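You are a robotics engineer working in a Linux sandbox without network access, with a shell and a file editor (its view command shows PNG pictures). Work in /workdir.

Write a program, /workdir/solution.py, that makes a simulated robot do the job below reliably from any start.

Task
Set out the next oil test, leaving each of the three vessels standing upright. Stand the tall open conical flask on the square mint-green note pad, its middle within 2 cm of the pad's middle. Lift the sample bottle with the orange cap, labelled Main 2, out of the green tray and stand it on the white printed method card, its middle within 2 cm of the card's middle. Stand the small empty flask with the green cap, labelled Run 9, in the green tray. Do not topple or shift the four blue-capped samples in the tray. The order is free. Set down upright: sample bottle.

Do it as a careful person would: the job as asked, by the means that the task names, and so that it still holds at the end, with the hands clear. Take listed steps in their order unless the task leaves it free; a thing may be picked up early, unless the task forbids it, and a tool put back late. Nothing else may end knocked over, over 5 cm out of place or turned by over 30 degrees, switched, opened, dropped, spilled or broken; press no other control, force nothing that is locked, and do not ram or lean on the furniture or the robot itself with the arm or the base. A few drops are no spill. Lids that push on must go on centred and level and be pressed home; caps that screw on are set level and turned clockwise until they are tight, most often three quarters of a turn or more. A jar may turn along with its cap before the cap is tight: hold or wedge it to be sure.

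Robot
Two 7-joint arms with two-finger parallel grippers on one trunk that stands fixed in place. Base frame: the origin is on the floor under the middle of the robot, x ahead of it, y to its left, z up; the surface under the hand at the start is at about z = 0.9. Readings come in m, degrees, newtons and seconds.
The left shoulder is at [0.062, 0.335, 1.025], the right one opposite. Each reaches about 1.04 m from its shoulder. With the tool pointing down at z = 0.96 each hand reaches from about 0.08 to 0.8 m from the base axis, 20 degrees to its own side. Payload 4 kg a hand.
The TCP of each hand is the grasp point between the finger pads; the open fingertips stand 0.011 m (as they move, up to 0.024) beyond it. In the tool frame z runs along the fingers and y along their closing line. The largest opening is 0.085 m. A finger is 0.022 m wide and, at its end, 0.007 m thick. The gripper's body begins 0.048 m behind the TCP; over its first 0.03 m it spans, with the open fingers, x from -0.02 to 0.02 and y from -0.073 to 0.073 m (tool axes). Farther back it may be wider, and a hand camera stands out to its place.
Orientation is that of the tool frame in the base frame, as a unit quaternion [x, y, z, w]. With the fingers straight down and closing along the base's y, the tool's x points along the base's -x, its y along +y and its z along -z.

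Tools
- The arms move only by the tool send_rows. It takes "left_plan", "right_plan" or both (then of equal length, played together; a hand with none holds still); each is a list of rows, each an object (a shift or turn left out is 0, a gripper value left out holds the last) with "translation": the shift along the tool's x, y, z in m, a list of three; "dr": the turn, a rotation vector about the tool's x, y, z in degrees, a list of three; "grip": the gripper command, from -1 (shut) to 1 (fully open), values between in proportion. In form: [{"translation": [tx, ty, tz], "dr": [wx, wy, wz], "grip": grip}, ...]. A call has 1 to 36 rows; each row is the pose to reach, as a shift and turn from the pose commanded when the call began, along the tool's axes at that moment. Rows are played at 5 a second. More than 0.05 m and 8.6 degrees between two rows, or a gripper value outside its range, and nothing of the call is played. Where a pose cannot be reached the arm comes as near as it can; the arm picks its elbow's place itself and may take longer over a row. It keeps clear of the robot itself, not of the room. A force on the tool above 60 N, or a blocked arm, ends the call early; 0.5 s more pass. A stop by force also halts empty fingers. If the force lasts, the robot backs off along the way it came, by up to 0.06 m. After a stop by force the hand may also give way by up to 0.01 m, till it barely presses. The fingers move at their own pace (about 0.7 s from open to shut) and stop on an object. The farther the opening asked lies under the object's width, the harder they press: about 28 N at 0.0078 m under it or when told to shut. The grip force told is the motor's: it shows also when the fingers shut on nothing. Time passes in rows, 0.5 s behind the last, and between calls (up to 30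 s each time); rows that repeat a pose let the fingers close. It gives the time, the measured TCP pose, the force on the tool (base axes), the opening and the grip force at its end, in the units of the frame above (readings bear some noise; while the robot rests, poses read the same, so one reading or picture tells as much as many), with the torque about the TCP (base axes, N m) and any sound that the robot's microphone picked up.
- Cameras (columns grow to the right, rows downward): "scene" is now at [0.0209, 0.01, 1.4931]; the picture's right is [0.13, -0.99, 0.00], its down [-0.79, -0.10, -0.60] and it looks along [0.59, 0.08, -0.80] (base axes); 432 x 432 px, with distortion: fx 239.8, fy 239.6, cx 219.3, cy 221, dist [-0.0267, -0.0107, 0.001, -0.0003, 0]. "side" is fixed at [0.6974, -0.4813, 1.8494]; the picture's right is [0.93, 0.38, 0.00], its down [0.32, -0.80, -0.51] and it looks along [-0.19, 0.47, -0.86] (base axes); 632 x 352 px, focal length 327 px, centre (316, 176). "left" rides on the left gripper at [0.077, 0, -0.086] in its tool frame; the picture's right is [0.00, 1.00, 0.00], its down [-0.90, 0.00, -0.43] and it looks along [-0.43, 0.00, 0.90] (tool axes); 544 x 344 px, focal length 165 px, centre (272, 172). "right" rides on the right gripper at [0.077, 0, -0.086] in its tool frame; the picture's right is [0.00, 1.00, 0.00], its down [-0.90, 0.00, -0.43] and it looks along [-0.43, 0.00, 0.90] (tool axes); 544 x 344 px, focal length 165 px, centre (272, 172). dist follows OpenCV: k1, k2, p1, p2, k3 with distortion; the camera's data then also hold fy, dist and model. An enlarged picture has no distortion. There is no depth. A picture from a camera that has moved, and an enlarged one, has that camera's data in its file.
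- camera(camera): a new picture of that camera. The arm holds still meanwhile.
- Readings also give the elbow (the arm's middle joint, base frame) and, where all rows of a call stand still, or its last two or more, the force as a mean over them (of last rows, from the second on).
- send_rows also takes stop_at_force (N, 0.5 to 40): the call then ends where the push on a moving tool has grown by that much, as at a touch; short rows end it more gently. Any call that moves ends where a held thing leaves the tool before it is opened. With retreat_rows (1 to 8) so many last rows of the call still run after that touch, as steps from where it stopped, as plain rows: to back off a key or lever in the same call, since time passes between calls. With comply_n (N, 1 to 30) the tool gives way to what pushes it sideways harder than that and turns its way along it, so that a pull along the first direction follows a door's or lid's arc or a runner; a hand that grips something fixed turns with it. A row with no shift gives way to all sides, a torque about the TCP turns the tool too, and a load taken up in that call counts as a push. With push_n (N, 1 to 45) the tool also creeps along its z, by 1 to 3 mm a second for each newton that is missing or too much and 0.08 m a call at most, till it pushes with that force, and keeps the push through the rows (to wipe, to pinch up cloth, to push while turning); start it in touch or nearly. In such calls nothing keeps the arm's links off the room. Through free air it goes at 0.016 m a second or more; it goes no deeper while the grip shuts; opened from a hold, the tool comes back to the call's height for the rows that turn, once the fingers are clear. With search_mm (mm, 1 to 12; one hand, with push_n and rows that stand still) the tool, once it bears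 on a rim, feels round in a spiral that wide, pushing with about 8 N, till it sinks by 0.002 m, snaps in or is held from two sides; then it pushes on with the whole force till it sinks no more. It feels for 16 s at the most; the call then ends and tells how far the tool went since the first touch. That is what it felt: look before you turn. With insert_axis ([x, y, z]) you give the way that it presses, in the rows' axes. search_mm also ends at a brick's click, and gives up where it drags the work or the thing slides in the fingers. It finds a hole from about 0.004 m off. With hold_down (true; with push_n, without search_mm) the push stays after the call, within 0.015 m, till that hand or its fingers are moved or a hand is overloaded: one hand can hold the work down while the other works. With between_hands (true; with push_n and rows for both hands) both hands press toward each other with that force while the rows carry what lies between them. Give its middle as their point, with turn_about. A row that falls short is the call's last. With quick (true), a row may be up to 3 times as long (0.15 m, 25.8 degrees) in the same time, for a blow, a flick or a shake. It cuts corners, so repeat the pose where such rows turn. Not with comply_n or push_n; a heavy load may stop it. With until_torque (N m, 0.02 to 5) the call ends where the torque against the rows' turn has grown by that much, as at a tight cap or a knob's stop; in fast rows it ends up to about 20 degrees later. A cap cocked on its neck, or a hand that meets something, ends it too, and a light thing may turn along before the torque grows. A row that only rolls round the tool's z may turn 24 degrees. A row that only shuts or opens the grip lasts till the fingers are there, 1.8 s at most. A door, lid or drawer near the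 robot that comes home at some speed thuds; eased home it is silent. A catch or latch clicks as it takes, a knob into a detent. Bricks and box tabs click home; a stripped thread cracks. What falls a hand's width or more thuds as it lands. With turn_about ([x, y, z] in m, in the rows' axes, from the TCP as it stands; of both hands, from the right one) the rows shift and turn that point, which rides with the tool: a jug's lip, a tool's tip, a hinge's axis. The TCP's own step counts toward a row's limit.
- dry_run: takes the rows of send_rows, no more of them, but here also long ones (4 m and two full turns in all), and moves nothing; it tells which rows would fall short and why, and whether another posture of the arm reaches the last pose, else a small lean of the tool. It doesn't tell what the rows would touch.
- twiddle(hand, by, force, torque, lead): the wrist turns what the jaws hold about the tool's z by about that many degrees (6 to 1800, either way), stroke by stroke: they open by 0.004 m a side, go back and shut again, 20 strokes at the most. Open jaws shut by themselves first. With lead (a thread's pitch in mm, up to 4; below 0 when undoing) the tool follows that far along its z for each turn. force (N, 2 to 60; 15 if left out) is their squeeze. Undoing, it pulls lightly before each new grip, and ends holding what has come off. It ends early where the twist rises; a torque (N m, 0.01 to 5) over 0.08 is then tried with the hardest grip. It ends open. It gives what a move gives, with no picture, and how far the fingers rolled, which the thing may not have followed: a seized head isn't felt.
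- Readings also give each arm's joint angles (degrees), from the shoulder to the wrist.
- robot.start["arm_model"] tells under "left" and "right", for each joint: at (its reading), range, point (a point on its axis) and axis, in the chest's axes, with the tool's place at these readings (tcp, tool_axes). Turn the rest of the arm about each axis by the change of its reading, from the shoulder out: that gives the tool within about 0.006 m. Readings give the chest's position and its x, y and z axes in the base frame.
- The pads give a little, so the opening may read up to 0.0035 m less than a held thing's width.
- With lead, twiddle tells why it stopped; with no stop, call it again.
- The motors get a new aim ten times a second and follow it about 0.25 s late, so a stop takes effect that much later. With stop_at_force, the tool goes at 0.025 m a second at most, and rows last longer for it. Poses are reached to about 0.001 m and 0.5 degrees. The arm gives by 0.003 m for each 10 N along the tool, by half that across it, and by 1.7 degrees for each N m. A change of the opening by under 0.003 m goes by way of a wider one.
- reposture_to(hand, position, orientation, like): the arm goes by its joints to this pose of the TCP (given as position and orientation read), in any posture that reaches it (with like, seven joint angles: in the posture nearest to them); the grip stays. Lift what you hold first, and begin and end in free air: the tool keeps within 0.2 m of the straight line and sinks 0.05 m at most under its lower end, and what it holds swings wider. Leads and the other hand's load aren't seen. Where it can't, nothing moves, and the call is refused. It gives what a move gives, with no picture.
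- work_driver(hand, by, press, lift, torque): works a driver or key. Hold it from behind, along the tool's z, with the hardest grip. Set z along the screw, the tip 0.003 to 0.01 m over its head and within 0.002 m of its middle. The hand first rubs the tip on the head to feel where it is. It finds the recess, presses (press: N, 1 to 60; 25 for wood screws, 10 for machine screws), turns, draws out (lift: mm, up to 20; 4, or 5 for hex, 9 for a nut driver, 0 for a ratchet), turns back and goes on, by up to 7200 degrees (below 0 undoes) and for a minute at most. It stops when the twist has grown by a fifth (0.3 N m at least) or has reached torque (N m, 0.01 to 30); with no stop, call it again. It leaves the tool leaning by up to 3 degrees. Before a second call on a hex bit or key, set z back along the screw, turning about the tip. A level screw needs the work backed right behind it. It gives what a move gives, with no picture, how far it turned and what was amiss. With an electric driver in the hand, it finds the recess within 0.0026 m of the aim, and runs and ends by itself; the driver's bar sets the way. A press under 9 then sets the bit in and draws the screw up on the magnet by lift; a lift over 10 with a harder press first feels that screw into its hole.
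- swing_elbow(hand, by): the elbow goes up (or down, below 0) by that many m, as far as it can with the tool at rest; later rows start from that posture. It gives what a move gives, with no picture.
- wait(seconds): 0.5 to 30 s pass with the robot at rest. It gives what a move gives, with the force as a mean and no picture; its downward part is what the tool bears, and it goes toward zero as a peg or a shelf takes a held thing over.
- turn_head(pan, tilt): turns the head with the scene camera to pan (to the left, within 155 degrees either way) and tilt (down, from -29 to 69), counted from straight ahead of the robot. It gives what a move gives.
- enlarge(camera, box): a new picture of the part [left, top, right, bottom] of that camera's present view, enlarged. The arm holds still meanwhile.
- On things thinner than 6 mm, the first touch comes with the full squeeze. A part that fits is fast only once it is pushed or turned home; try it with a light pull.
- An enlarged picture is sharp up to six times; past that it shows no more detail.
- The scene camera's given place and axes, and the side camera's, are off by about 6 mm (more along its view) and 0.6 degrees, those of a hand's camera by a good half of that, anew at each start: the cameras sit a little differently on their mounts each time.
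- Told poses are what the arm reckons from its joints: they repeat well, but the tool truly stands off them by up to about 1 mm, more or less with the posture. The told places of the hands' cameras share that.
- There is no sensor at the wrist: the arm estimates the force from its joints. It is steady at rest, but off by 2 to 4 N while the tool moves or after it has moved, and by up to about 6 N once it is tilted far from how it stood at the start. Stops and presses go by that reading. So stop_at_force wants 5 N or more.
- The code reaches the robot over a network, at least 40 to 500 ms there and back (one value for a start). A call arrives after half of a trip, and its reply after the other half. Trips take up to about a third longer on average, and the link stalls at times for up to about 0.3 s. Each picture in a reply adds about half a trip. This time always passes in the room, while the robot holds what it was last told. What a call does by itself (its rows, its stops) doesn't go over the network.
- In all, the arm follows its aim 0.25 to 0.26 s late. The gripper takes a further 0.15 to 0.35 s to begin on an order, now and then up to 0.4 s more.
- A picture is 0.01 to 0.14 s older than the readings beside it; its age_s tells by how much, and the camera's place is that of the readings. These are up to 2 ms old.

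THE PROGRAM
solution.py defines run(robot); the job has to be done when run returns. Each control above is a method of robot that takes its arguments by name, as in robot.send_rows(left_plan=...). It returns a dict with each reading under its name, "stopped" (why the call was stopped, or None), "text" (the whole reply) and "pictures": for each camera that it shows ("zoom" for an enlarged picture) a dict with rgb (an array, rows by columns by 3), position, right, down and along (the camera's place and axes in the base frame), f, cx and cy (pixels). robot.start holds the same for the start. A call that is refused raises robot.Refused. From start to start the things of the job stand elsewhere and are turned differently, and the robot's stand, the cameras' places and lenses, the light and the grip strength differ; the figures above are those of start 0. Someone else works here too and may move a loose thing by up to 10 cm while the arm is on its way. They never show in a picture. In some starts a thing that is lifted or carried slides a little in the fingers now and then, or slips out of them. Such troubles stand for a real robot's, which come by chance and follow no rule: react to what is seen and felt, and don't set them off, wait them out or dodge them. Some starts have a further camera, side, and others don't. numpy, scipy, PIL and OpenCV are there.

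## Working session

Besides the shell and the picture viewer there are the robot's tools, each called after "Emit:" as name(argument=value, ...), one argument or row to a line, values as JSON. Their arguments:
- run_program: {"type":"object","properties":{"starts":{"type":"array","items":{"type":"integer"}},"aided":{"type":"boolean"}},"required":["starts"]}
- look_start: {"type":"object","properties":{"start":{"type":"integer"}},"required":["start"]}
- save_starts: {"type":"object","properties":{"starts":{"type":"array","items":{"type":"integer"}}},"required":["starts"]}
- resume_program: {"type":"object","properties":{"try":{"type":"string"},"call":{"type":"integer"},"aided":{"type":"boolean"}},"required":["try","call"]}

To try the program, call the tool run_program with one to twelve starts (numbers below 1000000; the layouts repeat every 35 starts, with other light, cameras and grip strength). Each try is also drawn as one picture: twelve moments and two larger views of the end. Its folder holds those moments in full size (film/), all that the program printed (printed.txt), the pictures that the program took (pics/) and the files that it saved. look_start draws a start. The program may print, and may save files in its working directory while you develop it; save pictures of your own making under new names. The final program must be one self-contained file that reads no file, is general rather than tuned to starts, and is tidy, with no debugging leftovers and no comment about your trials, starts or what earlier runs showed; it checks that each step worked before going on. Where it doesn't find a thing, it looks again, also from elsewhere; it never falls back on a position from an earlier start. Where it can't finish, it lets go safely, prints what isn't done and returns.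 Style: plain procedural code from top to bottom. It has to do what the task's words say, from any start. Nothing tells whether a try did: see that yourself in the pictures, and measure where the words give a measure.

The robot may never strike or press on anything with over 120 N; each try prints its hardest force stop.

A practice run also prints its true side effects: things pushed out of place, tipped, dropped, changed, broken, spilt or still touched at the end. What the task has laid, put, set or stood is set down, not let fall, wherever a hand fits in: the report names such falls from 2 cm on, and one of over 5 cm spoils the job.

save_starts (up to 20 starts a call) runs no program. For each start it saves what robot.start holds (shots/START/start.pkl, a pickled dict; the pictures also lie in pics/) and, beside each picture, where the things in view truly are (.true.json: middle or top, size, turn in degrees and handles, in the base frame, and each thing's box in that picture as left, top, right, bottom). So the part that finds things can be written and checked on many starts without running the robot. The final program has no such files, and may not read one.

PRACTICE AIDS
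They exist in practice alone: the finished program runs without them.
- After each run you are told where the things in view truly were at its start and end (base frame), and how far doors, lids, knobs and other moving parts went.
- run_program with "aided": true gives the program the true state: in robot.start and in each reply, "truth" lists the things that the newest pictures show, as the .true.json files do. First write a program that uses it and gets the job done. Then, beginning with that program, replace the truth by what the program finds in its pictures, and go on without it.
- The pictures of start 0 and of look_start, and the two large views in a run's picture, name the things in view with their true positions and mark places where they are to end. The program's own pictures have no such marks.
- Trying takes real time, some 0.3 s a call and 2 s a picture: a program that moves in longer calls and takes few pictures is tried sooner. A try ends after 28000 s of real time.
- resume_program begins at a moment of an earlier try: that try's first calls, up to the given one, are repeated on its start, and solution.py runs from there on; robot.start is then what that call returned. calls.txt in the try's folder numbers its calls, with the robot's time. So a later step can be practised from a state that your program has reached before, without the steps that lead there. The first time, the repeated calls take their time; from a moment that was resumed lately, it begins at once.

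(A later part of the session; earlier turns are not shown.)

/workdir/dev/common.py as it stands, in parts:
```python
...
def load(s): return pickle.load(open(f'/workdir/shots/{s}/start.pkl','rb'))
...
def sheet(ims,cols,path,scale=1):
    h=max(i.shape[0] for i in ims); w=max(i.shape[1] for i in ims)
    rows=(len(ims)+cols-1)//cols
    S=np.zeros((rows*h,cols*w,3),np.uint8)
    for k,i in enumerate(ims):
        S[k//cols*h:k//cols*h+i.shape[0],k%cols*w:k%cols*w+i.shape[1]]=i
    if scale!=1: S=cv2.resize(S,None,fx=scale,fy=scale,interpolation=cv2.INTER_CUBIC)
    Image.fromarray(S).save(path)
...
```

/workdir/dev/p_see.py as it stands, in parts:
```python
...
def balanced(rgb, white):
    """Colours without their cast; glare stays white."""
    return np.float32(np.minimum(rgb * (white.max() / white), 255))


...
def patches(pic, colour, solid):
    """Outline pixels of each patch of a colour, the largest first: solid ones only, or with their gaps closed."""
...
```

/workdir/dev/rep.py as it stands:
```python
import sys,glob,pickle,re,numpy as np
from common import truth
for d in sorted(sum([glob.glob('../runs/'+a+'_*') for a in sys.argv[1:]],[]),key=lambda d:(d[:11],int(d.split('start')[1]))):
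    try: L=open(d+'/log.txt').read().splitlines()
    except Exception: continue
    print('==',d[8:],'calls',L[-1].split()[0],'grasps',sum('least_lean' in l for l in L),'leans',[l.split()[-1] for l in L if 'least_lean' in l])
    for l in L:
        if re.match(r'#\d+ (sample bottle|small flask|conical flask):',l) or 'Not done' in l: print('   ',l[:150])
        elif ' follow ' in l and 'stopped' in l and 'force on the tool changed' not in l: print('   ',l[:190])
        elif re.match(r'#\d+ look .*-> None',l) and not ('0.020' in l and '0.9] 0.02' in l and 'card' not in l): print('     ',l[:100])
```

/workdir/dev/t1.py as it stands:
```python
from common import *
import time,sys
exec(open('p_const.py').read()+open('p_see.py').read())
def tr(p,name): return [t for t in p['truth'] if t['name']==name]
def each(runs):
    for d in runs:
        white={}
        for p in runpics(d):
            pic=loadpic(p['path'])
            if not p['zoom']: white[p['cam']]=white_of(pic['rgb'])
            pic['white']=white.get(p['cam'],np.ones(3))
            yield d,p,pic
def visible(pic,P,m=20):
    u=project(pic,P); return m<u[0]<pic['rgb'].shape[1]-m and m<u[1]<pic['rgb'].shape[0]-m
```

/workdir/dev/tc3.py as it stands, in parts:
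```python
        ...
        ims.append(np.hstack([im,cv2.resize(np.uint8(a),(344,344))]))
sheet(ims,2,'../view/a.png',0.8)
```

```bash
cd /workdir/dev; python rep.py 008 | cut -c1-200 | head -120
```

```text
== 008_start1 calls #515 grasps 14 leans ['25', '25', '25', '25', '25', '25', '33', '0', '25', '25', '25', '25', '25', '25']
    #39 sample bottle: it slipped out of the fingers
    #63   follow right t 76.7 2 [0.807, -0.242, 1.07] err [-0.2, -0.8, -0.4] 0.2 stopped in row 6 (right hand): the held thing left the tool; the comma [-9, 55, -59, 33, 48, 79, -3] w 0.0
    #63 sample bottle: it slipped out of the fingers
    #90   follow right t 106.5 13 [0.632, -0.215, 1.05] err [88.8, -15.6, 46.1] 7.6 stopped in row 9 (right hand): the held thing left the tool; the comma [-19, 44, -63, 57, 43, 73, -10] w 0.0
    #90 sample bottle: it slipped out of the fingers
      #101 look  right sample bottle [0.725, -0.229, 0.984] 0.020 -> None 
      #103 look  right sample bottle [0.725, -0.229, 0.984] 0.110 -> None 
      #106 look  right sample bottle [0.725, -0.229, 0.984] 0.130 -> None 
      #109 look  right sample bottle [0.46, -0.06] 0.130 -> None 
      #112 look  right sample bottle [0.55, -0.42] 0.130 -> None 
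      #115 look  right sample bottle [0.66, -0.24] 0.130 -> None 
      #118 look  right sample bottle [0.42, -0.24] 0.130 -> None 
      #121 look  right sample bottle [0.84, -0.24] 0.130 -> None 
    #121 sample bottle: the sample bottle is not to be seen
      #132 look  right sample bottle [0.725, -0.229, 0.984] 0.020 -> None 
      #134 look  right sample bottle [0.725, -0.229, 0.984] 0.110 -> None 
      #137 look  right sample bottle [0.725, -0.229, 0.984] 0.130 -> None 
      #140 look  right sample bottle [0.55, -0.42] 0.130 -> None 
      #143 look  right sample bottle [0.66, -0.24] 0.130 -> None 
      #146 look  right sample bottle [0.42, -0.24] 0.130 -> None 
      #149 look  right sample bottle [0.84, -0.24] 0.130 -> None 
      #152 look  right sample bottle [0.46, -0.06] 0.130 -> None 
    #152 sample bottle: the sample bottle is not to be seen
      #163 look  right sample bottle [0.725, -0.229, 0.984] 0.020 -> None 
      #165 look  right sample bottle [0.725, -0.229, 0.984] 0.110 -> None 
      #168 look  right sample bottle [0.725, -0.229, 0.984] 0.130 -> None 
      #171 look  right sample bottle [0.66, -0.24] 0.130 -> None 
      #174 look  right sample bottle [0.42, -0.24] 0.130 -> None 
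      #177 look  right sample bottle [0.84, -0.24] 0.130 -> None 
      #180 look  right sample bottle [0.46, -0.06] 0.130 -> None 
      #183 look  right sample bottle [0.55, -0.42] 0.130 -> None 
    #183 sample bottle: the sample bottle is not to be seen
      #200 look  right small flask [0.804, -0.17, 0.001] 0.100 -> None 
      #202 look  scene small flask (0.550,0.000) 0.500 -> None 
      #204 look  scene small flask (0.550,0.000) 0.500 -> None 
      #207 look  right small flask [0.66, -0.24] 0.130 -> None 
      #262 look  left conical flask [0.289, -0.012, 0.713] 0.020 -> None 
      #331 look  right sample bottle [0.725, -0.229, 0.984] 0.020 -> None 
      #333 look  right sample bottle [0.725, -0.229, 0.984] 0.110 -> None 
      #336 look  right sample bottle [0.725, -0.229, 0.984] 0.130 -> None 
      #339 look  right sample bottle [0.66, -0.24] 0.130 -> None 
      #342 look  right sample bottle [0.42, -0.24] 0.130 -> None 
      #345 look  right sample bottle [0.84, -0.24] 0.130 -> None 
      #348 look  right sample bottle [0.46, -0.06] 0.130 -> None 
      #351 look  right sample bottle [0.55, -0.42] 0.130 -> None 
    #351 sample bottle: the sample bottle is not to be seen
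      #362 look  right sample bottle [0.725, -0.229, 0.984] 0.020 -> None 
      #364 look  right sample bottle [0.725, -0.229, 0.984] 0.110 -> None 
      #367 look  right sample bottle [0.725, -0.229, 0.984] 0.130 -> None 
      #370 look  right sample bottle [0.42, -0.24] 0.130 -> None 
      #373 look  right sample bottle [0.84, -0.24] 0.130 -> None 
      #376 look  right sample bottle [0.46, -0.06] 0.130 -> None 
      #379 look  right sample bottle [0.55, -0.42] 0.130 -> None 
      #382 look  right sample bottle [0.66, -0.24] 0.130 -> None 
    #382 sample bottle: the sample bottle is not to be seen
      #393 look  right sample bottle [0.725, -0.229, 0.984] 0.020 -> None 
      #395 look  right sample bottle [0.725, -0.229, 0.984] 0.110 -> None 
      #398 look  right sample bottle [0.725, -0.229, 0.984] 0.130 -> None 
      #401 look  right sample bottle [0.84, -0.24] 0.130 -> None 
      #404 look  right sample bottle [0.46, -0.06] 0.130 -> None 
      #407 look  right sample bottle [0.55, -0.42] 0.130 -> None 
      #410 look  right sample bottle [0.66, -0.24] 0.130 -> None 
      #413 look  right sample bottle [0.42, -0.24] 0.130 -> None 
    #413 sample bottle: the sample bottle is not to be seen
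      #424 look  right sample bottle [0.725, -0.229, 0.984] 0.020 -> None 
      #426 look  right sample bottle [0.725, -0.229, 0.984] 0.110 -> None 
      #429 look  right sample bottle [0.725, -0.229, 0.984] 0.130 -> None 
      #432 look  right sample bottle [0.46, -0.06] 0.130 -> None 
      #435 look  right sample bottle [0.55, -0.42] 0.130 -> None 
      #438 look  right sample bottle [0.66, -0.24] 0.130 -> None 
      #441 look  right sample bottle [0.42, -0.24] 0.130 -> None 
      #444 look  right sample bottle [0.84, -0.24] 0.130 -> None 
    #444 sample bottle: the sample bottle is not to be seen
      #455 look  right sample bottle [0.725, -0.229, 0.984] 0.020 -> None 
      #457 look  right sample bottle [0.725, -0.229, 0.984] 0.110 -> None 
      #460 look  right sample bottle [0.725, -0.229, 0.984] 0.130 -> None 
      #463 look  right sample bottle [0.55, -0.42] 0.130 -> None 
      #466 look  right sample bottle [0.66, -0.24] 0.130 -> None 
      #469 look  right sample bottle [0.42, -0.24] 0.130 -> None 
      #472 look  right sample bottle [0.84, -0.24] 0.130 -> None 
      #475 look  right sample bottle [0.46, -0.06] 0.130 -> None 
    #475 sample bottle: the sample bottle is not to be seen
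      #486 look  right sample bottle [0.725, -0.229, 0.984] 0.020 -> None 
      #488 look  right sample bottle [0.725, -0.229, 0.984] 0.110 -> None 
      #491 look  right sample bottle [0.725, -0.229, 0.984] 0.130 -> None 
      #494 look  right sample bottle [0.66, -0.24] 0.130 -> None 
      #497 look  right sample bottle [0.42, -0.24] 0.130 -> None 
      #500 look  right sample bottle [0.84, -0.24] 0.130 -> None 
      #503 look  right sample bottle [0.46, -0.06] 0.130 -> None 
      #506 look  right sample bottle [0.55, -0.42] 0.130 -> None 
    #506 sample bottle: the sample bottle is not to be seen
    #515 Not done: the sample bottle does not stand at the card.
== 008_start2 calls #231 grasps 5 leans ['25', '25', '33', '0', '0']
      #7 look  scene tray (0.550,0.000) 0.500 -> None 
    #42 sample bottle: it slid in the fingers
      #99 look  right small flask [0.805, -0.177, 0.006] 0.100 -> None 
      #153 look  left conical flask [0.295, 0.045, 1.683] 0.020 -> None 
      #164 look  left conical flask [0.291, 0.306, 1.044] 0.020 -> None 
== 008_start3 calls #188 grasps 3 leans ['25', '33', '0']
      #67 look  right small flask [0.802, -0.172, 0.009] 0.100 -> None 
      #121 look  left conical flask [0.354, -0.095, 0.496] 0.020 -> None 
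== 008_start4 calls #195 grasps 4 leans ['25', '32', '32', '0']
      #67 look  right small flask [0.805, -0.17, -0.001] 0.100 -> None 
      #128 look  left conical flask [0.282, -0.015, 0.224] 0.020 -> None 
== 008_start6 calls #205 grasps 4 leans ['25', '35', '0', '0']
      #9 look  scene tray [0.803, -0.117, -0.052] 0.020 -> None 
      #9 look  scene tray (0.550,0.000) 0.500 -> None 
      #73 look  right small flask [0.806, -0.124, 0.013] 0.100 -> None 
      #127 look  left conical flask [0.374, 0.021, 0.711] 0.020 -> None 
      #138 look  left conical flask [0.4, 0.168, 1.044] 0.020 -> None 
== 008_start8 calls #230 grasps 5 leans ['28', '30', '38', '0', '0']
    #41 sample bottle: it slid in the fingers
      #98 look  right small flask [0.843, -0.221, 1.583] 0.100 -> None 
      #152 look  left conical flask [0.398, 0.033, 1.33] 0.020 -> None 
      #163 look  left conical flask [0.368, 0.256, 1.044] 0.020 -> None 
```

View /workdir/runs/008_start1/film.png

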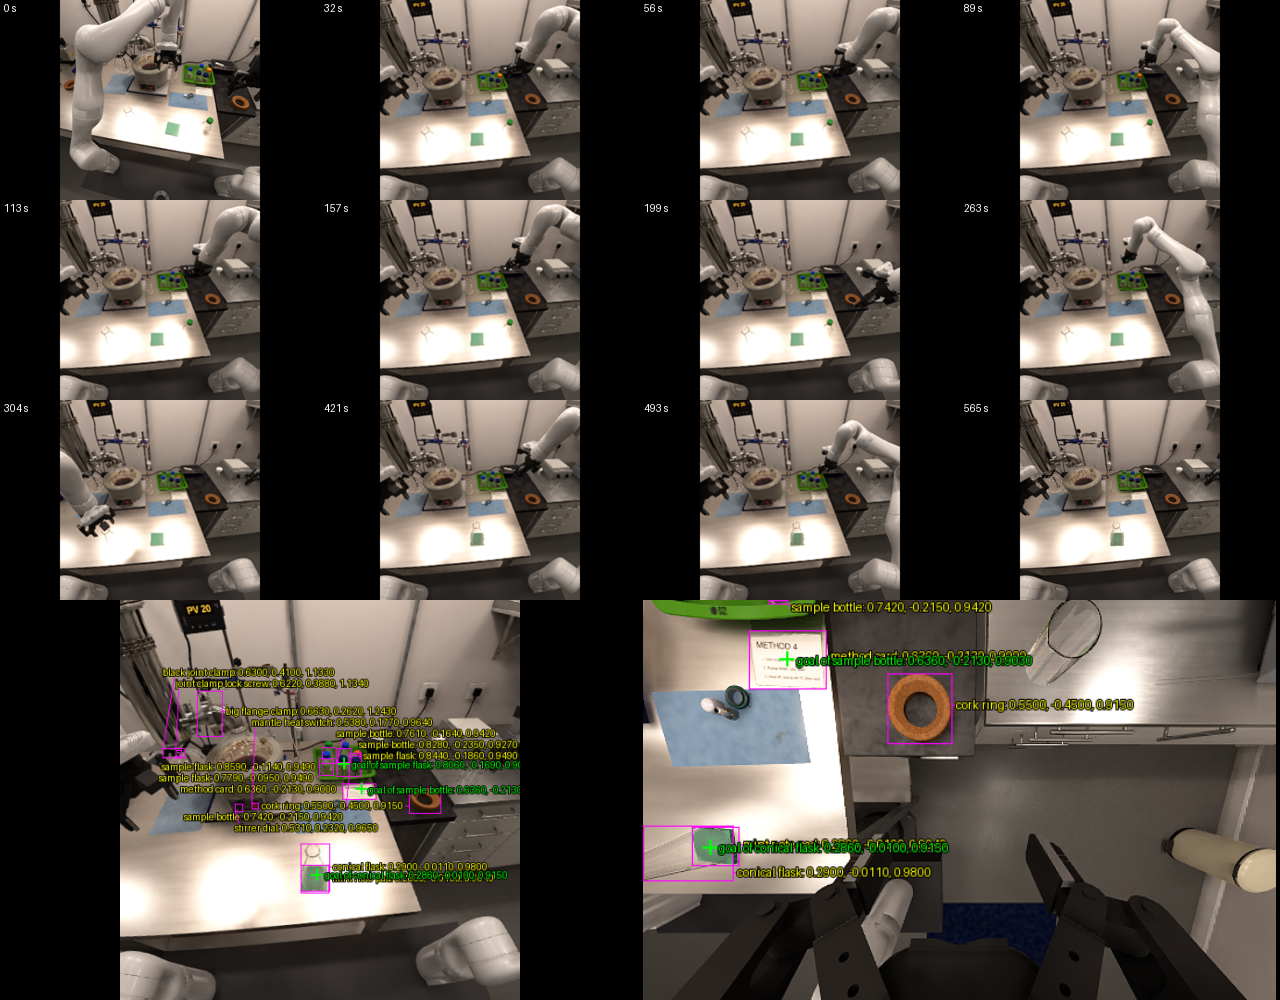

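```bash
cd /workdir/runs/008_start1; sed -n 14,75p log.txt | grep -v 'card' | cut -c1-220; cd /workdir/dev; python - <<'E'
import pickle,glob,numpy as np
for d in sorted(glob.glob('../runs/00[4-8]_*')):
    try: C=pickle.load(open(d+'/calls.pkl','rb'))
    except Exception: continue
    last=None
    for i,(n,kw,r) in enumerate(C):
        if r.get('stopped') and 'left the tool' in r['stopped']:
            rows=kw.get('right_plan') or kw.get('left_plan')
            print(d[8:],i,'t0',last['t'],'t',r['t'],'rows',len(rows),r['stopped'][:200],'z0',last['right_position'],'z',r['right_position'],'gf',last['right_grasp_force'],last['right_gripper_width'])
        if 't' in r and 'right_position' in r: last=r
C=pickle.load(open('../runs/008_start1/calls.pkl','rb'))
for i in (35,36,39,63,90): print(i,C[i][0],C[i][2].get('text','')[:900],'\n')
E
```

```text
#23 look  right sample bottle [0.636, -0.214, 0.9] 0.020 -> None 
#23 inspect_goal  sample bottle 0 -> [0.636, -0.214, 0.981] 
#23 least_lean sample bottle [0.812, -0.246, 0.984] [0.636, -0.214, 0.981] -> 25 
#24   follow right t 36.1 1 [0.778, -0.25, 1.091] err [-0.2, -2.1, -0.0] 0.4  [-10, 50, -58, 41, 49, 79, -17] w 0.0593
#26 look  right sample bottle [0.812, -0.246, 0.984] 0.020 -> [0.812, -0.245, 0.984] 
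#27   follow right t 38.4 1 [0.808, -0.245, 1.027] err [-0.3, 1.1, -0.2] 0.1  [-10, 55, -57, 42, 52, 73, -19] w 0.0593
#29 look  right sample bottle [0.812, -0.245, 0.984] 0.020 -> [0.812, -0.245, 0.984] 
#30   follow right t 41.2 1 [0.808, -0.245, 1.027] err [0.6, 0.3, 0.4] 0.2  [-10, 56, -57, 42, 52, 73, -19] w 0.0593
#32 look  right sample bottle [0.812, -0.245, 0.984] 0.020 -> [0.812, -0.245, 0.984] 
#33   follow right t 44.7 1 [0.808, -0.245, 0.982] err [-0.0, -0.2, -1.2] 0.4  [-12, 57, -55, 50, 52, 66, -22] w 0.0593
#35 look  right sample bottle [0.812, -0.245, 0.984] 0.020 -> [0.812, -0.246, 0.984] 
#38 find_sag {} sample bottle [0.812, -0.244, 0.984] -> -0.009 
#39   follow right t 50.6 2 [0.808, -0.245, 1.063] err [-0.3, 0.8, 0.4] 0.0  [-8, 55, -57, 36, 51, 78, -16] w 0.0
#39 sample bottle: it slipped out of the fingers
#41   follow right t 55.4 1 [0.524, -0.259, 1.16] err [-0.2, -1.1, 0.0] 0.3  [-58, 24, -91, 85, 28, 70, -10] w 0.0853
#47 look  right sample bottle [0.636, -0.214, 0.9] 0.020 -> None 
#47 inspect_goal  sample bottle 1 -> [0.636, -0.214, 0.981] 
#47 least_lean sample bottle [0.812, -0.244, 0.984] [0.636, -0.214, 0.981] -> 25 
#48   follow right t 62.0 1 [0.779, -0.253, 1.091] err [0.1, 1.6, -0.9] 0.4  [-13, 52, -62, 40, 48, 80, -5] w 0.0593
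#50 look  right sample bottle [0.812, -0.244, 0.984] 0.020 -> [0.811, -0.241, 0.984] 
#51   follow right t 64.6 1 [0.807, -0.242, 1.027] err [0.5, -0.4, 0.5] 0.1  [-12, 56, -59, 42, 49, 73, -7] w 0.0593
#53 look  right sample bottle [0.811, -0.241, 0.984] 0.020 -> [0.811, -0.241, 0.984] 
#54   follow right t 66.7 1 [0.807, -0.242, 1.027] err [-0.2, 0.6, 0.1] 0.1  [-12, 56, -60, 42, 49, 72, -7] w 0.0593
#56 look  right sample bottle [0.811, -0.241, 0.984] 0.020 -> [0.811, -0.241, 0.984] 
#57   follow right t 70.3 1 [0.807, -0.242, 0.982] err [0.3, -1.2, 0.5] 0.4  [-14, 58, -60, 49, 52, 66, -10] w 0.0593
#59 look  right sample bottle [0.811, -0.241, 0.984] 0.020 -> [0.811, -0.242, 0.984] 
#62 find_sag {} sample bottle [0.811, -0.242, 0.984] -> -0.003 
#63   follow right t 76.7 2 [0.807, -0.242, 1.07] err [-0.2, -0.8, -0.4] 0.2 stopped in row 6 (right hand): the held thing left the tool; the comma [-9, 55, -59, 33, 48, 79, -3] w 0.0
#63 sample bottle: it slipped out of the fingers
#65   follow right t 81.1 1 [0.533, -0.278, 1.16] err [-0.2, 0.2, -0.8] 0.3  [-59, 28, -90, 83, 26, 71, 4] w 0.0853
#71 look  right sample bottle [0.636, -0.214, 0.9] 0.020 -> None 
#71 inspect_goal  sample bottle 2 -> [0.636, -0.214, 0.981] 
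#71 least_lean sample bottle [0.811, -0.243, 0.984] [0.636, -0.214, 0.981] -> 25 
#72   follow right t 87.8 1 [0.781, -0.258, 1.091] err [0.0, 1.2, -0.4] 0.4  [-14, 53, -64, 36, 45, 81, 8] w 0.0593
#74 look  right sample bottle [0.811, -0.243, 0.984] 0.020 -> [0.811, -0.243, 0.984] 
#75   follow right t 90.9 1 [0.807, -0.245, 1.027] err [-0.3, -1.5, 0.2] 0.2  [-13, 58, -61, 39, 46, 74, 7] w 0.0593
#77 look  right sample bottle [0.811, -0.243, 0.984] 0.020 -> [0.811, -0.243, 0.984] 
#78   follow right t 92.9 1 [0.807, -0.245, 1.027] err [0.7, 0.7, 0.3] 0.2  [-13, 58, -61, 38, 46, 74, 7] w 0.0593
#80 look  right sample bottle [0.811, -0.243, 0.984] 0.020 -> [0.811, -0.243, 0.984] 
#81   follow right t 97.3 1 [0.807, -0.245, 0.982] err [-0.1, 0.3, 0.1] 0.2  [-15, 60, -61, 46, 48, 68, 4] w 0.0593
#83 look  right sample bottle [0.811, -0.243, 0.984] 0.020 -> [0.811, -0.243, 0.984] 
#86 find_sag {} sample bottle [0.811, -0.243, 0.984] -> -0.011 
#87   follow right t 103.1 2 [0.807, -0.245, 1.065] err [-0.5, 0.2, 0.2] 0.1  [-10, 57, -60, 30, 45, 81, 10] w 0.038
#89 find_sag {} sample bottle [0.81, -0.242, 1.068] -> -0.003 
#90   follow right t 106.5 13 [0.632, -0.215, 1.05] err [88.8, -15.6, 46.1] 7.6 stopped in row 9 (right hand): the held thing left the tool; the comma [-19, 44, -63, 57, 43, 73, -10] w 0.0
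#90 sample bottle: it slipped out of the fingers
#92   follow right t 111.1 1 [0.517, -0.239, 1.16] err [0.0, -0.8, -0.3] 0.5  [-53, 16, -82, 87, 23, 67, -17] w 0.0853
#98 look  right sample bottle [0.636, -0.214, 0.9] 0.020 -> None 
#98 inspect_goal  sample bottle 3 -> [0.636, -0.214, 0.981] 
#98 least_lean sample bottle [0.725, -0.229, 0.984] [0.636, -0.214, 0.981] -> 25 
005_start3 26 t0 28.9 t 31.1 rows 7 stopped in row 7 (right hand): the held thing left the tool; the commanded pose is now the measured one z0 [0.8083, -0.2471, 0.9829] z [0.8079, -0.2471, 1.0703] gf 35.4 0.038
007_start1 573 t0 622.9 t 626.0 rows 5 stopped in row 5 (right hand): the held thing left the tool; the commanded pose is now the measured one z0 [0.6323, -0.2134, 0.979] z [0.6326, -0.2127, 1.0442] gf 30.4 0.038
007_start5 42 t0 44.4 t 47.2 rows 5 stopped in row 5 (right hand): the held thing left the tool; the commanded pose is now the measured one z0 [0.908, -0.2479, 0.982] z [0.9082, -0.248, 1.0555] gf 36.5 0.0384
007_start5 101 t0 100.8 t 103.4 rows 5 stopped in row 5 (right hand): the held thing left the tool; the commanded pose is now the measured one z0 [0.7362, -0.2129, 0.979] z [0.737, -0.2133, 1.0439] gf 36.4 0.0376
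008_start1 63 t0 73.2 t 76.7 rows 6 stopped in row 6 (right hand): the held thing left the tool; the commanded pose is now the measured one z0 [0.8072, -0.2425, 0.9828] z [0.807, -0.2433, 1.0693] gf 30.7 0.0377
008_start1 90 t0 103.1 t 106.5 rows 15 stopped in row 9 (right hand): the held thing left the tool; the commanded pose is now the measured one z0 [0.8065, -0.2445, 1.0651] z [0.7207, -0.2306, 1.0966] gf 30.7 0.038
35 enlarge 2.15 times; it has an f, cx and cy of its own 

36 send_rows t: 47.6
left_position: [0.33, 0.3002, 1.1899]
left_orientation: [-0.499, 0.866, -0.002, -0.001]
left_force: [1.6, 0.5, -0.2]
left_mean force: [1.5, 0.47, -0.07]
left_wrist_torque: [-0.03, 0.18, -0.1]
left_gripper_width: 0.0853
left_grasp_force: 0.1
left_joint angles: [-77.9, 20.1, -113.5, 83.7, 18.8, 103.7, 87.8]
left_elbow: [0.0751, 0.4689, 1.422]
right_position: [0.8079, -0.2453, 0.9814]
right_orientation: [0.974, 0.056, 0.217, -0.016]
right_force: [-1.7, 0.6, -0.3]
right_mean force: [-1.64, 0.93, -0.43]
right_wrist_torque: [-0.2, -0.12, -0.19]
right_gripper_width: 0.0385
right_grasp_force: 31.2
right_joint angles: [-11.8, 56.7, -55.2, 49.7, 52.2, 65.9, -22.3]
right_elbow: [0.4, -0.409, 1.2598]
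right joints allow a turn about the tool's z of: [190.0, -200.0]
chest position: [0.0, -0.0, 1.0249]
chest axes: [[1.0, 0.0, 0.0], [0.0, 1.0, 0.0], [0.0, 0.0, 1.0]]
head pan, tilt: [-4.9, 48.0] 

39 send_rows t: 50.6
left_position: [0.33, 0.3002, 1.1899]
left_orientation: [-0.499, 0.866, -0.002, -0.001]
left_force: [1.9, 0.2, -0.4]
left_wrist_torque: [0.06, 0.24, -0.1]
left_gripper_width: 0.0853
left_grasp_force: 0.1
left_joint angles: [-77.9, 20.1, -113.5, 83.7, 18.8, 103.7, 87.8]
left_elbow: [0.0751, 0.4689, 1.422]
right_position: [0.8076, -0.2445, 1.063]
right_orientation: [0.974, 0.056, 0.217, -0.016]
right_force: [-1.7, 1.0, -1.7]
right_wrist_torque: [-0.21, -0.08, -0.12]
right_gripper_width: 0.0
right_grasp_force: 23.6
right_joint angles: [-7.5, 54.6, -56.9, 35.6, 50.8, 77.9, -15.8]
right_elbow: [0.396, -0.3829, 1.2729]
right joints allow a turn about the tool's z of: [170.0, -190.0]
chest position: [0.0, -0.0, 1.0249]
chest axes: [[1.0, 0.0, 0.0], [0.0, 1.0, 0.0], [0.0, 0.0, 1.0]]
head pan, tilt: [-4.9, 48.0] 

63 send_rows t: 76.7
left_position: [0.33, 0.3002, 1.1899]
left_orientation: [-0.499, 0.866, -0.002, -0.001]
left_force: [0.4, -1.3, 0.7]
left_wrist_torque: [0.12, 0.19, -0.17]
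left_gripper_width: 0.0853
left_grasp_force: 0.1
left_joint angles: [-77.9, 20.2, -113.5, 83.7, 18.8, 103.7, 87.8]
left_elbow: [0.0751, 0.4689, 1.422]
right_position: [0.807, -0.2433, 1.0693]
right_orientation: [0.965, 0.148, 0.214, -0.029]
right_force: [-1.7, 0.0, -2.0]
right_wrist_torque: [0.03, -0.21, -0.13]
right_gripper_width: 0.0
right_grasp_force: 22.7
right_joint angles: [-8.6, 55.4, -59.0, 33.0, 48.4, 79.2, -2.8]
right_elbow: [0.398, -0.3889, 1.2679]
right joints allow a turn about the tool's z of: [180.0, -180.0]
chest position: [0.0, -0.0, 1.0249]
chest axes: [[1.0, 0.0, 0.0], [0.0, 1.0, 0.0], [0.0, 0.0, 1.0]]
head pan, tilt: [-4.9, 48.0]
stopped in row 6 (right hand): the held thing left the tool; the commanded pos 

90 send_rows t: 106.5
left_position: [0.3297, 0.3, 1.1899]
left_orientation: [-0.499, 0.866, -0.002, -0.001]
left_force: [1.9, 0.5, 2.1]
left_wrist_torque: [-0.2, 0.44, -0.27]
left_gripper_width: 0.0853
left_grasp_force: 0.2
left_joint angles: [-77.8, 20.2, -113.5, 83.7, 18.8, 103.7, 87.7]
left_elbow: [0.0751, 0.4689, 1.422]
right_position: [0.7207, -0.2306, 1.0966]
right_orientation: [0.962, 0.165, 0.215, -0.038]
right_force: [-0.7, 0.9, -2.8]
right_wrist_torque: [-0.12, -0.14, -0.2]
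right_gripper_width: 0.0
right_grasp_force: 23.1
right_joint angles: [-19.2, 43.9, -62.9, 56.8, 43.0, 72.7, -10.5]
right_elbow: [0.3292, -0.4329, 1.332]
right joints allow a turn about the tool's z of: [180.0, -190.0]
chest position: [-0.0002, -0.0, 1.0249]
chest axes: [[1.0, -0.0001, 0.0001], [0.0001, 1.0, 0.0], [-0.0001, 0.0, 1.0]]
head pan, tilt: [-4.9, 48.0]
heard: thud
stopped in row 9 (right hand): the held thing  
```

```bash
cd /workdir/dev; cat > holds.py <<'E'
import pickle,glob,sys,numpy as np
from scipy.spatial.transform import Rotation as R
NM={38:'sample bottle',30:'sample flask',36:'conical flask'}
for d in sorted(sum([glob.glob('../runs/'+a+'_*') for a in sys.argv[1:]],[]),key=lambda d:(d[:11],int(d.split('start')[1]))):
    try: C=pickle.load(open(d+'/calls.pkl','rb'))
    except Exception: continue
    out=[];hold=None;last={}
    for i,(n,kw,r) in enumerate(C):
        if 'right_position' in r: last=r
        for h in ('left','right'):
            rows=kw.get(h+'_plan')
            if not rows: continue
            g=[x['grip'] for x in rows if 'grip' in x]
            if g and g[-1]==-1 and hold is None and r[h+'_gripper_width']>0.02: hold=dict(h=h,rel=[],name=None,i=i)
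            elif hold and hold['h']==h and ((g and g[-1]>-1) or r[h+'_gripper_width']<0.02):
                end='SLIP' if r[h+'_gripper_width']<0.02 else ''
                rel=np.array([x[0] for x in hold['rel']]) if hold['rel'] else np.zeros(1)
                tl=max([x[1] for x in hold['rel']],default=0)
                out.append(f"{(hold['name'] or '?').replace('sample ','')[:4]}:{','.join(str(int(round(v))) for v in dict.fromkeys(np.round((rel[0]-rel)*1e3/2)*2))}{'t%d'%tl if tl>1 else ''}{end}")
                hold=None
        if hold and r.get('truth'):
            p=np.array(last[hold['h']+'_position'])
            c=[t for t in r['truth'] if t['name'] in NM.values() and np.hypot(*(np.array(t['centre'])-p)[:2])<0.03 and abs(t['centre'][2]-p[2]+0.05)<0.04]
            if c: hold['name']=c[0]['name']; hold['rel'].append((c[0]['centre'][2]-p[2],c[0].get('tilt',0)))
    print(d[8:],' | '.join(out))
E
python holds.py 004 005 006 007 008
```

```text
005_start1 bott:0,-2 | flas:0 | coni:0,-2
005_start3 bott:0SLIP | bott:0 | flas:0 | coni:0
005_start4 bott:0,2 | flas:0,2 | coni:0
005_start5 bott:0 | flas:0,2 | coni:0
005_start6 bott:0,-2 | flas:0,-2,2 | coni:0,2
005_start7 bott:0 | flas:0 | coni:0,-2
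005_start8 bott:0 | flas:0 | coni:0,-2
005_start9 bott:0,-2 | flas:0,2 | coni:0,2
005_start10 bott:0,12 | flas:0 | coni:0
005_start11 bott:0,-2 | flas:0,2 | coni:0
006_start1 bott:0,-2 | flas:0 | coni:0
007_start0 bott:0 | bott:0 | bott:0 | bott:0 | bott:0 | bott:0 | flas:0,2 | coni:0 | bott:0 | bott:0 | bott:0 | bott:0 | bott:0 | bott:0
007_start1 bott:0 | bott:0 | flas:0 | coni:0 | bott:0 | bott:0SLIP
007_start5 bott:0t2SLIP | bott:0 | bott:0SLIP | bott:0SLIP | bott:0 | bott:0 | flas:0,-2 | coni:0,-2 | bott:0,-2 | bott:0 | bott:0 | bott:0 | bott:0 | bott:0
007_start7 bott:0,-2 | bott:0 | bott:0,-2 | bott:0 | bott:0 | bott:0 | flas:0,2 | coni:0 | bott:0 | bott:0,-2 | bott:0 | bott:0 | bott:0 | bott:0,-2
008_start1 bott:0SLIP | bott:0SLIP | bott:0SLIP | flas:0 | coni:0,-2
008_start2 bott:0,2t2 | bott:0t2 | flas:0,2 | coni:0
008_start3 bott:0 | flas:0,-2 | coni:0,2
008_start4 bott:0,-2 | flas:0,2 | coni:0
008_start6 bott:0t3 | flas:0,2 | coni:0,2
008_start8 bott:0,2 | bott:0 | flas:0,-2 | coni:0
```

```bash
cd /workdir/runs; ls 004_start1 002_start0 003_start0; for s in 002_start0 003_start0 004_start0 004_start1 004_start2 004_start5 004_start7 004_start14; do echo == $s; cut -c1-150 $s/printed.txt | grep -i -E 'rel|slid|slip|held|lift|touch' | head -12; done
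```

```text
002_start0:
calls.txt
film
film.png
pics
printed.txt
solution.py

003_start0:
calls.txt
film
film.png
pics
pose_g.pkl
pose_g2.pkl
printed.txt
solution.py
z_con_l1.pkl
z_con_l2.pkl
z_con_l3.pkl
z_con_l4.pkl
z_con_l5.pkl
z_con_l6.pkl
z_con_scene.pkl
z_con_side.pkl
z_gr_scene.pkl
z_grip.pkl
z_grip2.pkl
z_or_scene.pkl

004_start1:
calls.txt
film
film.png
pics
printed.txt
solution.py
== 002_start0
== 003_start0
== 004_start0
   see bottle [0.812, -0.246, 0.942] tilt 0 rel [   4.    2. -142.] 
   see bottle [0.812, -0.246, 0.942] tilt 0 rel [   4.    1. -100.] 
   see bottle [0.812, -0.246, 0.942] tilt 0 rel [  4.   1. -73.] 
   see bottle [0.812, -0.246, 0.942] tilt 0 rel [  4.   1. -39.] 
   see bottle [0.813, -0.246, 0.942] tilt 0 rel [  5.   1. -40.] 
lift right t 20.6 [ 0.808 -0.247  0.993] err [-0.4 -0.8 -0.3] 0.0  [24, 55, 59, 50, -58, 72, 34] F [-0.5, 1.9, -0.7] w 0.038 27.1 []
   see bottle [0.812, -0.247, 0.954] tilt 0 rel [  5.   1. -39.] 
lift right t 22.9 [ 0.808 -0.247  1.083] err [-0.   0.2 -0.4] 0.1  [18, 53, 60, 32, -57, 85, 24] F [-1.3, 2.9, -1.0] w 0.038 27.8 []
   see bottle [0.813, -0.246, 1.043] tilt 0 rel [  5.   1. -40.] 
   see card [0.636, -0.214, 0.9] tilt 0 rel [-172.   33. -183.] 
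   see bottle [0.636, -0.213, 1.044] tilt 0 rel [  5.   1. -39.] 
   see card [0.636, -0.214, 0.9] tilt 0 rel [   5.    0. -183.] 
== 004_start1
   see bottle [0.812, -0.246, 0.942] tilt 0 rel [   4.    1. -141.] 
   see bottle [0.812, -0.246, 0.942] tilt 0 rel [   4.    2. -102.] 
   see bottle [0.812, -0.246, 0.942] tilt 0 rel [  4.  -0. -72.] 
   see bottle [0.812, -0.246, 0.942] tilt 0 rel [  4.   2. -41.] 
   see bottle [0.813, -0.246, 0.942] tilt 0 rel [  5.   2. -41.] 
lift right t 23.9 [ 0.808 -0.247  0.993] err [-0.5 -1.1 -0.9] 0.1  [21, 52, 46, 50, -46, 67, 30] F [-0.3, 1.8, -3.3] w 0.038 31.1 []
   see bottle [0.812, -0.246, 0.952] tilt 0 rel [  5.   2. -40.] 
lift right t 26.6 [ 0.808 -0.247  1.083] err [-0.3  0.2  0.8] 0.1  [16, 51, 46, 31, -44, 82, 22] F [-0.3, 0.3, -2.8] w 0.038 30.3 []
   see bottle [0.812, -0.245, 1.043] tilt 0 rel [  4.   2. -41.] 
   see card [0.636, -0.213, 0.9] tilt 0 rel [-172.   34. -184.] 
   see bottle [0.638, -0.212, 1.043] tilt 1 rel [  6.   2. -39.] 
   see card [0.636, -0.213, 0.9] tilt 0 rel [   4.    1. -182.] 
== 004_start2
   see bottle [0.812, -0.246, 0.942] tilt 0 rel [   5.    0. -140.] 
   see bottle [0.812, -0.246, 0.942] tilt 0 rel [   4.    1. -101.] 
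   see bottle [0.812, -0.246, 0.942] tilt 0 rel [  4.   1. -73.] 
   see bottle [0.812, -0.246, 0.942] tilt 0 rel [  4.   2. -39.] 
   see bottle [0.812, -0.245, 0.942] tilt 1 rel [  4.   3. -40.] 
lift right t 21.9 [ 0.808 -0.247  0.993] err [-0.8  0.9 -0.9] 0.0  [-6, 51, -29, 48, 23, 61, -1] F [-0.3, -0.6, -1.6] w 0.0381 37.7 []
   see bottle [0.812, -0.244, 0.953] tilt 1 rel [  5.   2. -39.] 
lift right t 24.6 [ 0.808 -0.247  1.083] err [ 0.5 -0.   0.1] 0.0  [-2, 51, -29, 29, 21, 78, 3] F [0.2, -1.5, -2.0] w 0.0381 37.8 []
   see bottle [0.813, -0.245, 1.044] tilt 1 rel [  5.   2. -39.] 
   see card [0.636, -0.213, 0.9] tilt 0 rel [-172.   34. -183.] 
   see bottle [0.637, -0.213, 1.044] tilt 1 rel [  5.   2. -39.] 
   see card [0.636, -0.213, 0.9] tilt 0 rel [   4.    2. -183.] 
== 004_start5
   see bottle [0.912, -0.246, 0.942] tilt 0 rel [   6.   -2. -141.] 
   see bottle [0.912, -0.246, 0.942] tilt 0 rel [   6.    2. -100.] 
   see bottle [0.912, -0.246, 0.942] tilt 0 rel [  6.   1. -69.] 
   see bottle [0.912, -0.246, 0.942] tilt 0 rel [  6.   1. -40.] 
   see bottle [0.912, -0.246, 0.942] tilt 0 rel [  6.   1. -40.] 
lift right t 22.6 [ 0.906 -0.248  0.992] err [ 0.3 -0.1  0.3] 0.1  [-6, 58, -31, 40, 25, 48, 1] F [1.6, -0.3, -1.4] w 0.038 35.8 []
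   see bottle [0.913, -0.246, 0.952] tilt 0 rel [  7.   2. -40.] 
lift right t 25.7 [ 0.906 -0.248  1.082] err [-0.6 -0.2  1.2] 0.3 stopped in row 6 (right hand): the held thing left the tool; the commanded pose is n
   see bottle [0.912, -0.247, 0.942] tilt 0 rel [   7.    1. -141.] 
stopped in row 6 (right hand): the held thing left the tool; the commanded pose is now the measured one
   see bottle [0.912, -0.247, 0.942] tilt 0 rel [   7.    1. -141.] 
   see small [0.43, -0.2, 0.945] tilt 0 rel [   1.    7. -146.] 
== 004_start7
   see bottle [0.812, -0.346, 0.942] tilt 0 rel [ 394.   23. -222.] 
   see bottle [0.812, -0.346, 0.942] tilt 0 rel [ 394.   24. -221.] 
   see bottle [0.812, -0.346, 0.942] tilt 0 rel [ 393.   24. -219.] 
   see bottle [0.812, -0.346, 0.942] tilt 0 rel [ 392.   24. -218.] 
   see bottle [0.812, -0.346, 0.942] tilt 0 rel [ 392.   24. -218.] 
lift right t 15.6 [ 0.808 -0.347  0.993] err [-371.3  -23.9  158. ] 0.3  [44, 45, 120, 80, -45, 118, -176] F [-1.9, 1.7, -3.3] w 0.0 27.2 []
   see bottle [0.812, -0.346, 0.942] tilt 0 rel [ 376.   24. -209.] 
   see bottle [0.812, -0.346, 0.942] tilt 0 rel [ 376.   24. -209.] 
   see small [0.33, -0.3, 0.945] tilt 0 rel [-104.   70. -204.] 
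   see small [0.33, -0.3, 0.945] tilt 0 rel [-102.   70. -202.] 
   see small [0.33, -0.3, 0.945] tilt 0 rel [ -98.   69. -198.] 
   see small [0.33, -0.3, 0.945] tilt 0 rel [ -94.   67. -192.] 
== 004_start14
   see bottle [0.862, -0.196, 0.942] tilt 0 rel [   4.    2. -141.] 
   see bottle [0.862, -0.196, 0.942] tilt 0 rel [   5.    3. -101.] 
   see bottle [0.862, -0.196, 0.942] tilt 0 rel [  5.   1. -70.] 
   see bottle [0.862, -0.196, 0.942] tilt 0 rel [  5.   1. -40.] 
   see bottle [0.862, -0.196, 0.942] tilt 0 rel [  5.   1. -40.] 
lift right t 22.3 [ 0.857 -0.198  0.992] err [-0.3  0.4 -0.1] 0.0  [168, -62, 116, 44, 57, 62, -10] F [-1.1, 1.0, -1.0] w 0.0376 27.6 []
   see bottle [0.862, -0.196, 0.952] tilt 0 rel [  5.   1. -40.] 
lift right t 24.7 [ 0.857 -0.198  1.082] err [-0.4  0.1 -0.3] 0.0  [175, -60, 114, 24, 56, 76, 0] F [-1.9, -1.2, -1.1] w 0.0376 27.4 []
   see bottle [0.862, -0.196, 1.042] tilt 0 rel [  5.   2. -40.] 
   see card [0.686, -0.164, 0.9] tilt 0 rel [-171.   34. -182.] 
   see bottle [0.686, -0.164, 1.042] tilt 1 rel [  5.   2. -41.] 
   see card [0.686, -0.164, 0.9] tilt 0 rel [   5.    2. -183.] 
```

```bash
cd /workdir/dev; grep -n 'find_sag' ../runs/008_start{2,8}/log.txt | cut -c1-130 | head -24; cat > t8.py <<'E'
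from t1 import *
ims=[]
for d,ns in [('008_start2',(39,42)),('008_start8',(38,41)),('008_start1',(86,89)),('007_start5',(68,71))]:
    d='/workdir/runs/'+d
    for _,p,pic in each([d]):
        if p['n'] in ns:
            im=pic['rgb'].copy()
            for o in patches(pic,'orange',False): cv2.polylines(im,[o],True,(0,255,0),1)
            ims.append(im)
sheet(ims,2,'../view/a.png',0.9)
E
python t8.py
```

```text
../runs/008_start2/log.txt:26:#39 find_sag {} sample bottle [0.813, -0.253, 0.984] -> -0.009 
../runs/008_start2/log.txt:28:#42 find_sag {} sample bottle [0.814, -0.253, 1.057] -> 0.001 
../runs/008_start2/log.txt:31:#45 find_sag {} sample bottle [0.813, -0.253, 1.068] -> 0.002 
../runs/008_start2/log.txt:50:#70 find_sag {} sample bottle [0.814, -0.253, 0.984] -> 0.001 
../runs/008_start2/log.txt:52:#73 find_sag {} sample bottle [0.814, -0.254, 1.056] -> 0.001 
../runs/008_start2/log.txt:54:#76 find_sag {} sample bottle [0.638, -0.219, 1.047] -> -0.000 
../runs/008_start2/log.txt:87:#118 find_sag {} small flask [0.335, -0.202, 0.994] -> 0.005 
../runs/008_start2/log.txt:89:#121 find_sag {} small flask [0.335, -0.202, 1.054] -> 0.006 
../runs/008_start2/log.txt:91:#125 find_sag {} small flask [0.86, -0.12, 1.073] -> 0.005 
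../runs/008_start2/log.txt:143:#184 find_sag {} conical flask [0.242, 0.221, 1.044] -> -0.002 
../runs/008_start2/log.txt:145:#187 find_sag {} conical flask [0.242, 0.221, 1.089] -> 0.000 
../runs/008_start2/log.txt:147:#190 find_sag {} conical flask [0.295, 0.044, 1.09] -> -0.002 
../runs/008_start8/log.txt:25:#38 find_sag {} sample bottle [0.861, -0.293, 0.984] -> -0.005 
../runs/008_start8/log.txt:27:#41 find_sag {} sample bottle [0.86, -0.293, 1.076] -> 0.005 
../runs/008_start8/log.txt:30:#44 find_sag {} sample bottle [0.861, -0.294, 1.086] -> 0.001 
../runs/008_start8/log.txt:49:#69 find_sag {} sample bottle [0.86, -0.293, 0.984] -> -0.003 
../runs/008_start8/log.txt:51:#72 find_sag {} sample bottle [0.86, -0.293, 1.075] -> -0.000 
../runs/008_start8/log.txt:53:#75 find_sag {} sample bottle [0.683, -0.266, 1.048] -> 0.008 
../runs/008_start8/log.txt:86:#117 find_sag {} small flask [0.376, -0.251, 0.994] -> 0.010 
../runs/008_start8/log.txt:88:#120 find_sag {} small flask [0.377, -0.251, 1.054] -> 0.010 
../runs/008_start8/log.txt:90:#124 find_sag {} small flask [0.898, -0.165, 1.071] -> 0.008 
../runs/008_start8/log.txt:142:#183 find_sag {} conical flask [0.367, 0.186, 1.044] -> -0.004 
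../runs/008_start8/log.txt:144:#186 find_sag {} conical flask [0.367, 0.186, 1.089] -> 0.004 
../runs/008_start8/log.txt:146:#189 find_sag {} conical flask [0.398, 0.033, 1.096] -> -0.002 
```

View /workdir/view/a.png

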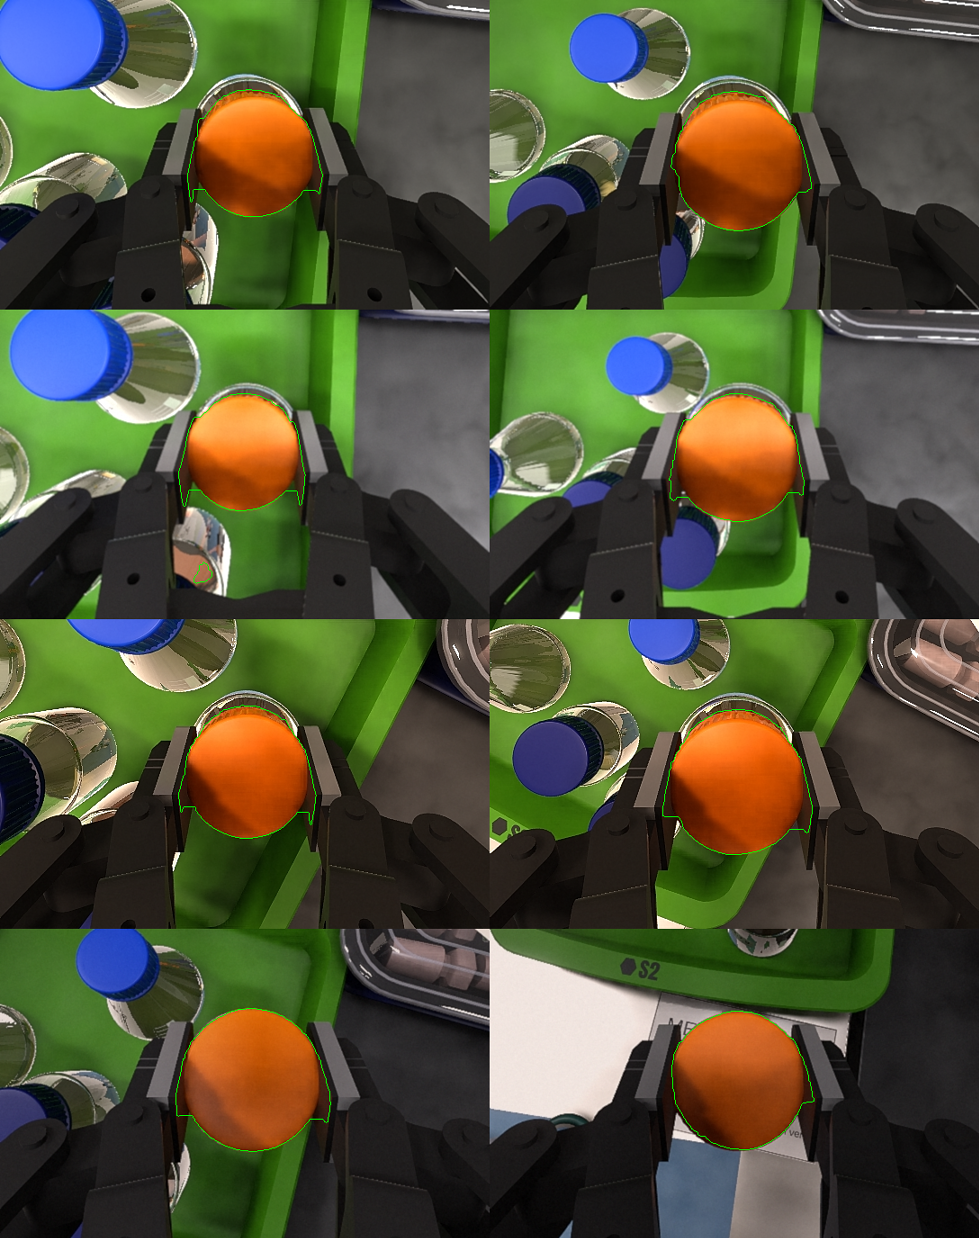

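```bash
cd /workdir/runs; for s in 004_start0 004_start1 004_start2 004_start5 004_start7 004_start14; do echo == $s; grep -E 'see (con|small)|^lift|^(carry|over|down|lower|put)' $s/printed.txt | cut -c1-62 | sed -E 's/ +/ /g' | awk '/^lift/{f=1} f' | grep -E 'see' | awk '{print $2,$7,$8,$(NF)}' | tr '\n' ';' | cut -c1-900; echo; done
```

```text
== 004_start0
small 0 rel -149.;small 0 rel -109.;small 0 rel -78.];small 0 rel -49.];small 0 rel -49.];small 0 rel -48.;small 0 rel -49.];small 0 rel -49.;small 1 rel -49.;small 0 rel -48.;small 0 rel -48.;small 0 rel -48.;small 0 rel -1;conical 0 rel -1;conical 0 rel -1;conical 0 rel -84.;conical 0 rel -52.;conical 0 rel -52.;conical 0 rel -53.;conical 0 rel -53.;conical 1 rel -52;conical 0 rel -52;conical 0 rel -52;conical 0 rel -53.;conical 0 rel -1;

== 004_start1
small 0 rel -150.;small 0 rel -108.;small 0 rel -79.];small 0 rel -49.];small 0 rel -50.];small 0 rel -49.;small 0 rel -48.];small 0 rel -48.;small 0 rel -51.;small 0 rel -49.;small 0 rel -49.];small 0 rel -49.];small 0 rel -13;conical 0 rel -;conical 0 rel -;conical 0 rel -82;conical 0 rel -53;conical 0 rel -52;conical 0 rel -53;conical 0 rel -77;conical 0 rel -73;conical 0 rel -74.;conical 1 rel -74;conical 0 rel -77;conical 0 rel -;

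== 004_start2
small 0 rel -150.;small 0 rel -108.;small 0 rel -79.];small 0 rel -48.];small 0 rel -48.];small 0 rel -48.];small 0 rel -48.];small 0 rel -49.;small 0 rel -50.;small 0 rel -49.];small 0 rel -49.];small 0 rel -49.];small 0 rel -13;conical 0 rel -1;conical 0 rel -;conical 0 rel -;conical 0 rel -83;conical 0 rel -54;conical 0 rel -53;conical 0 rel -54;conical 0 rel -54;conical 0 rel -53;conical 0 rel -53;conical 0 rel -53;conical 0 rel -54.;conical 0 rel -1;

== 004_start5
small 0 rel -146.;small 0 rel -107.;small 0 rel -76.];small 0 rel -47.];small 0 rel -47.];small 0 rel -46.];small 0 rel -46.];small 0 rel -46.;small 0 rel -48.;small 0 rel -48.;small 0 rel -47.];small 0 rel -47.];small 0 rel -13;conical 0 rel -;conical 0 rel -;conical 0 rel -83;conical 0 rel -53;conical 0 rel -52;conical 0 rel -53;conical 0 rel -52;conical 1 rel -7;conical 1 rel -7;conical 1 rel -7;conical 0 rel -71;conical 0 rel -;

== 004_start7
small 0 rel -204.;small 0 rel -202.;small 0 rel -198.;small 0 rel -192.;small 0 rel -192.;small 0 rel -72.;small 0 rel -72.;conical 0 rel -;conical 0 rel -;conical 0 rel -84;conical 0 rel -52;conical 0 rel -53;conical 0 rel -52;conical 0 rel -52.;conical 0 rel -53.;conical 0 rel -52.;conical 0 rel -53.;conical 0 rel -78.;conical 0 rel -93.;

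== 004_start14
small 0 rel -147;small 0 rel -108;small 0 rel -77.];small 0 rel -47.];small 0 rel -47.];small 0 rel -47.];small 0 rel -47.];small 0 rel -47.;small 0 rel -47.];small 0 rel -46.;small 0 rel -46.];small 10 rel -;small 0 rel -1;conical 0 rel -;conical 0 rel -;conical 0 rel -82;conical 0 rel -54;conical 0 rel -53;conical 0 rel -54;conical 0 rel -54;conical 0 rel -54;conical 0 rel -54;conical 0 rel -5;conical 0 rel -54;conical 0 rel -;
```

```bash
cd /workdir/dev; cat > t8.py <<'E'
from t1 import *
ims=[]
for d,ns in [('008_start2',(39,)),('008_start8',(38,)),('008_start1',(86,)),('007_start5',(68,71)),('008_start8',(117,))]:
    d='/workdir/runs/'+d
    for _,p,pic in each([d]):
        if p['n'] in ns:
            rgb = cv2.GaussianBlur(balanced(pic['rgb'],pic['white']) / 255, (0, 0), 0.7)
            hsv=cv2.cvtColor(rgb, cv2.COLOR_RGB2HSV)
            c=lambda a:np.uint8(np.clip(a,0,255))[40:290,150:400]
            ims.append(np.vstack([c(pic['rgb']),cv2.applyColorMap(c(hsv[...,1]*255),cv2.COLORMAP_JET)[...,::-1],cv2.applyColorMap(c(hsv[...,2]*255),cv2.COLORMAP_JET)[...,::-1]]))
sheet(ims,6,'../view/a.png',0.9)
E
python t8.py
```

```text
(no output)
```

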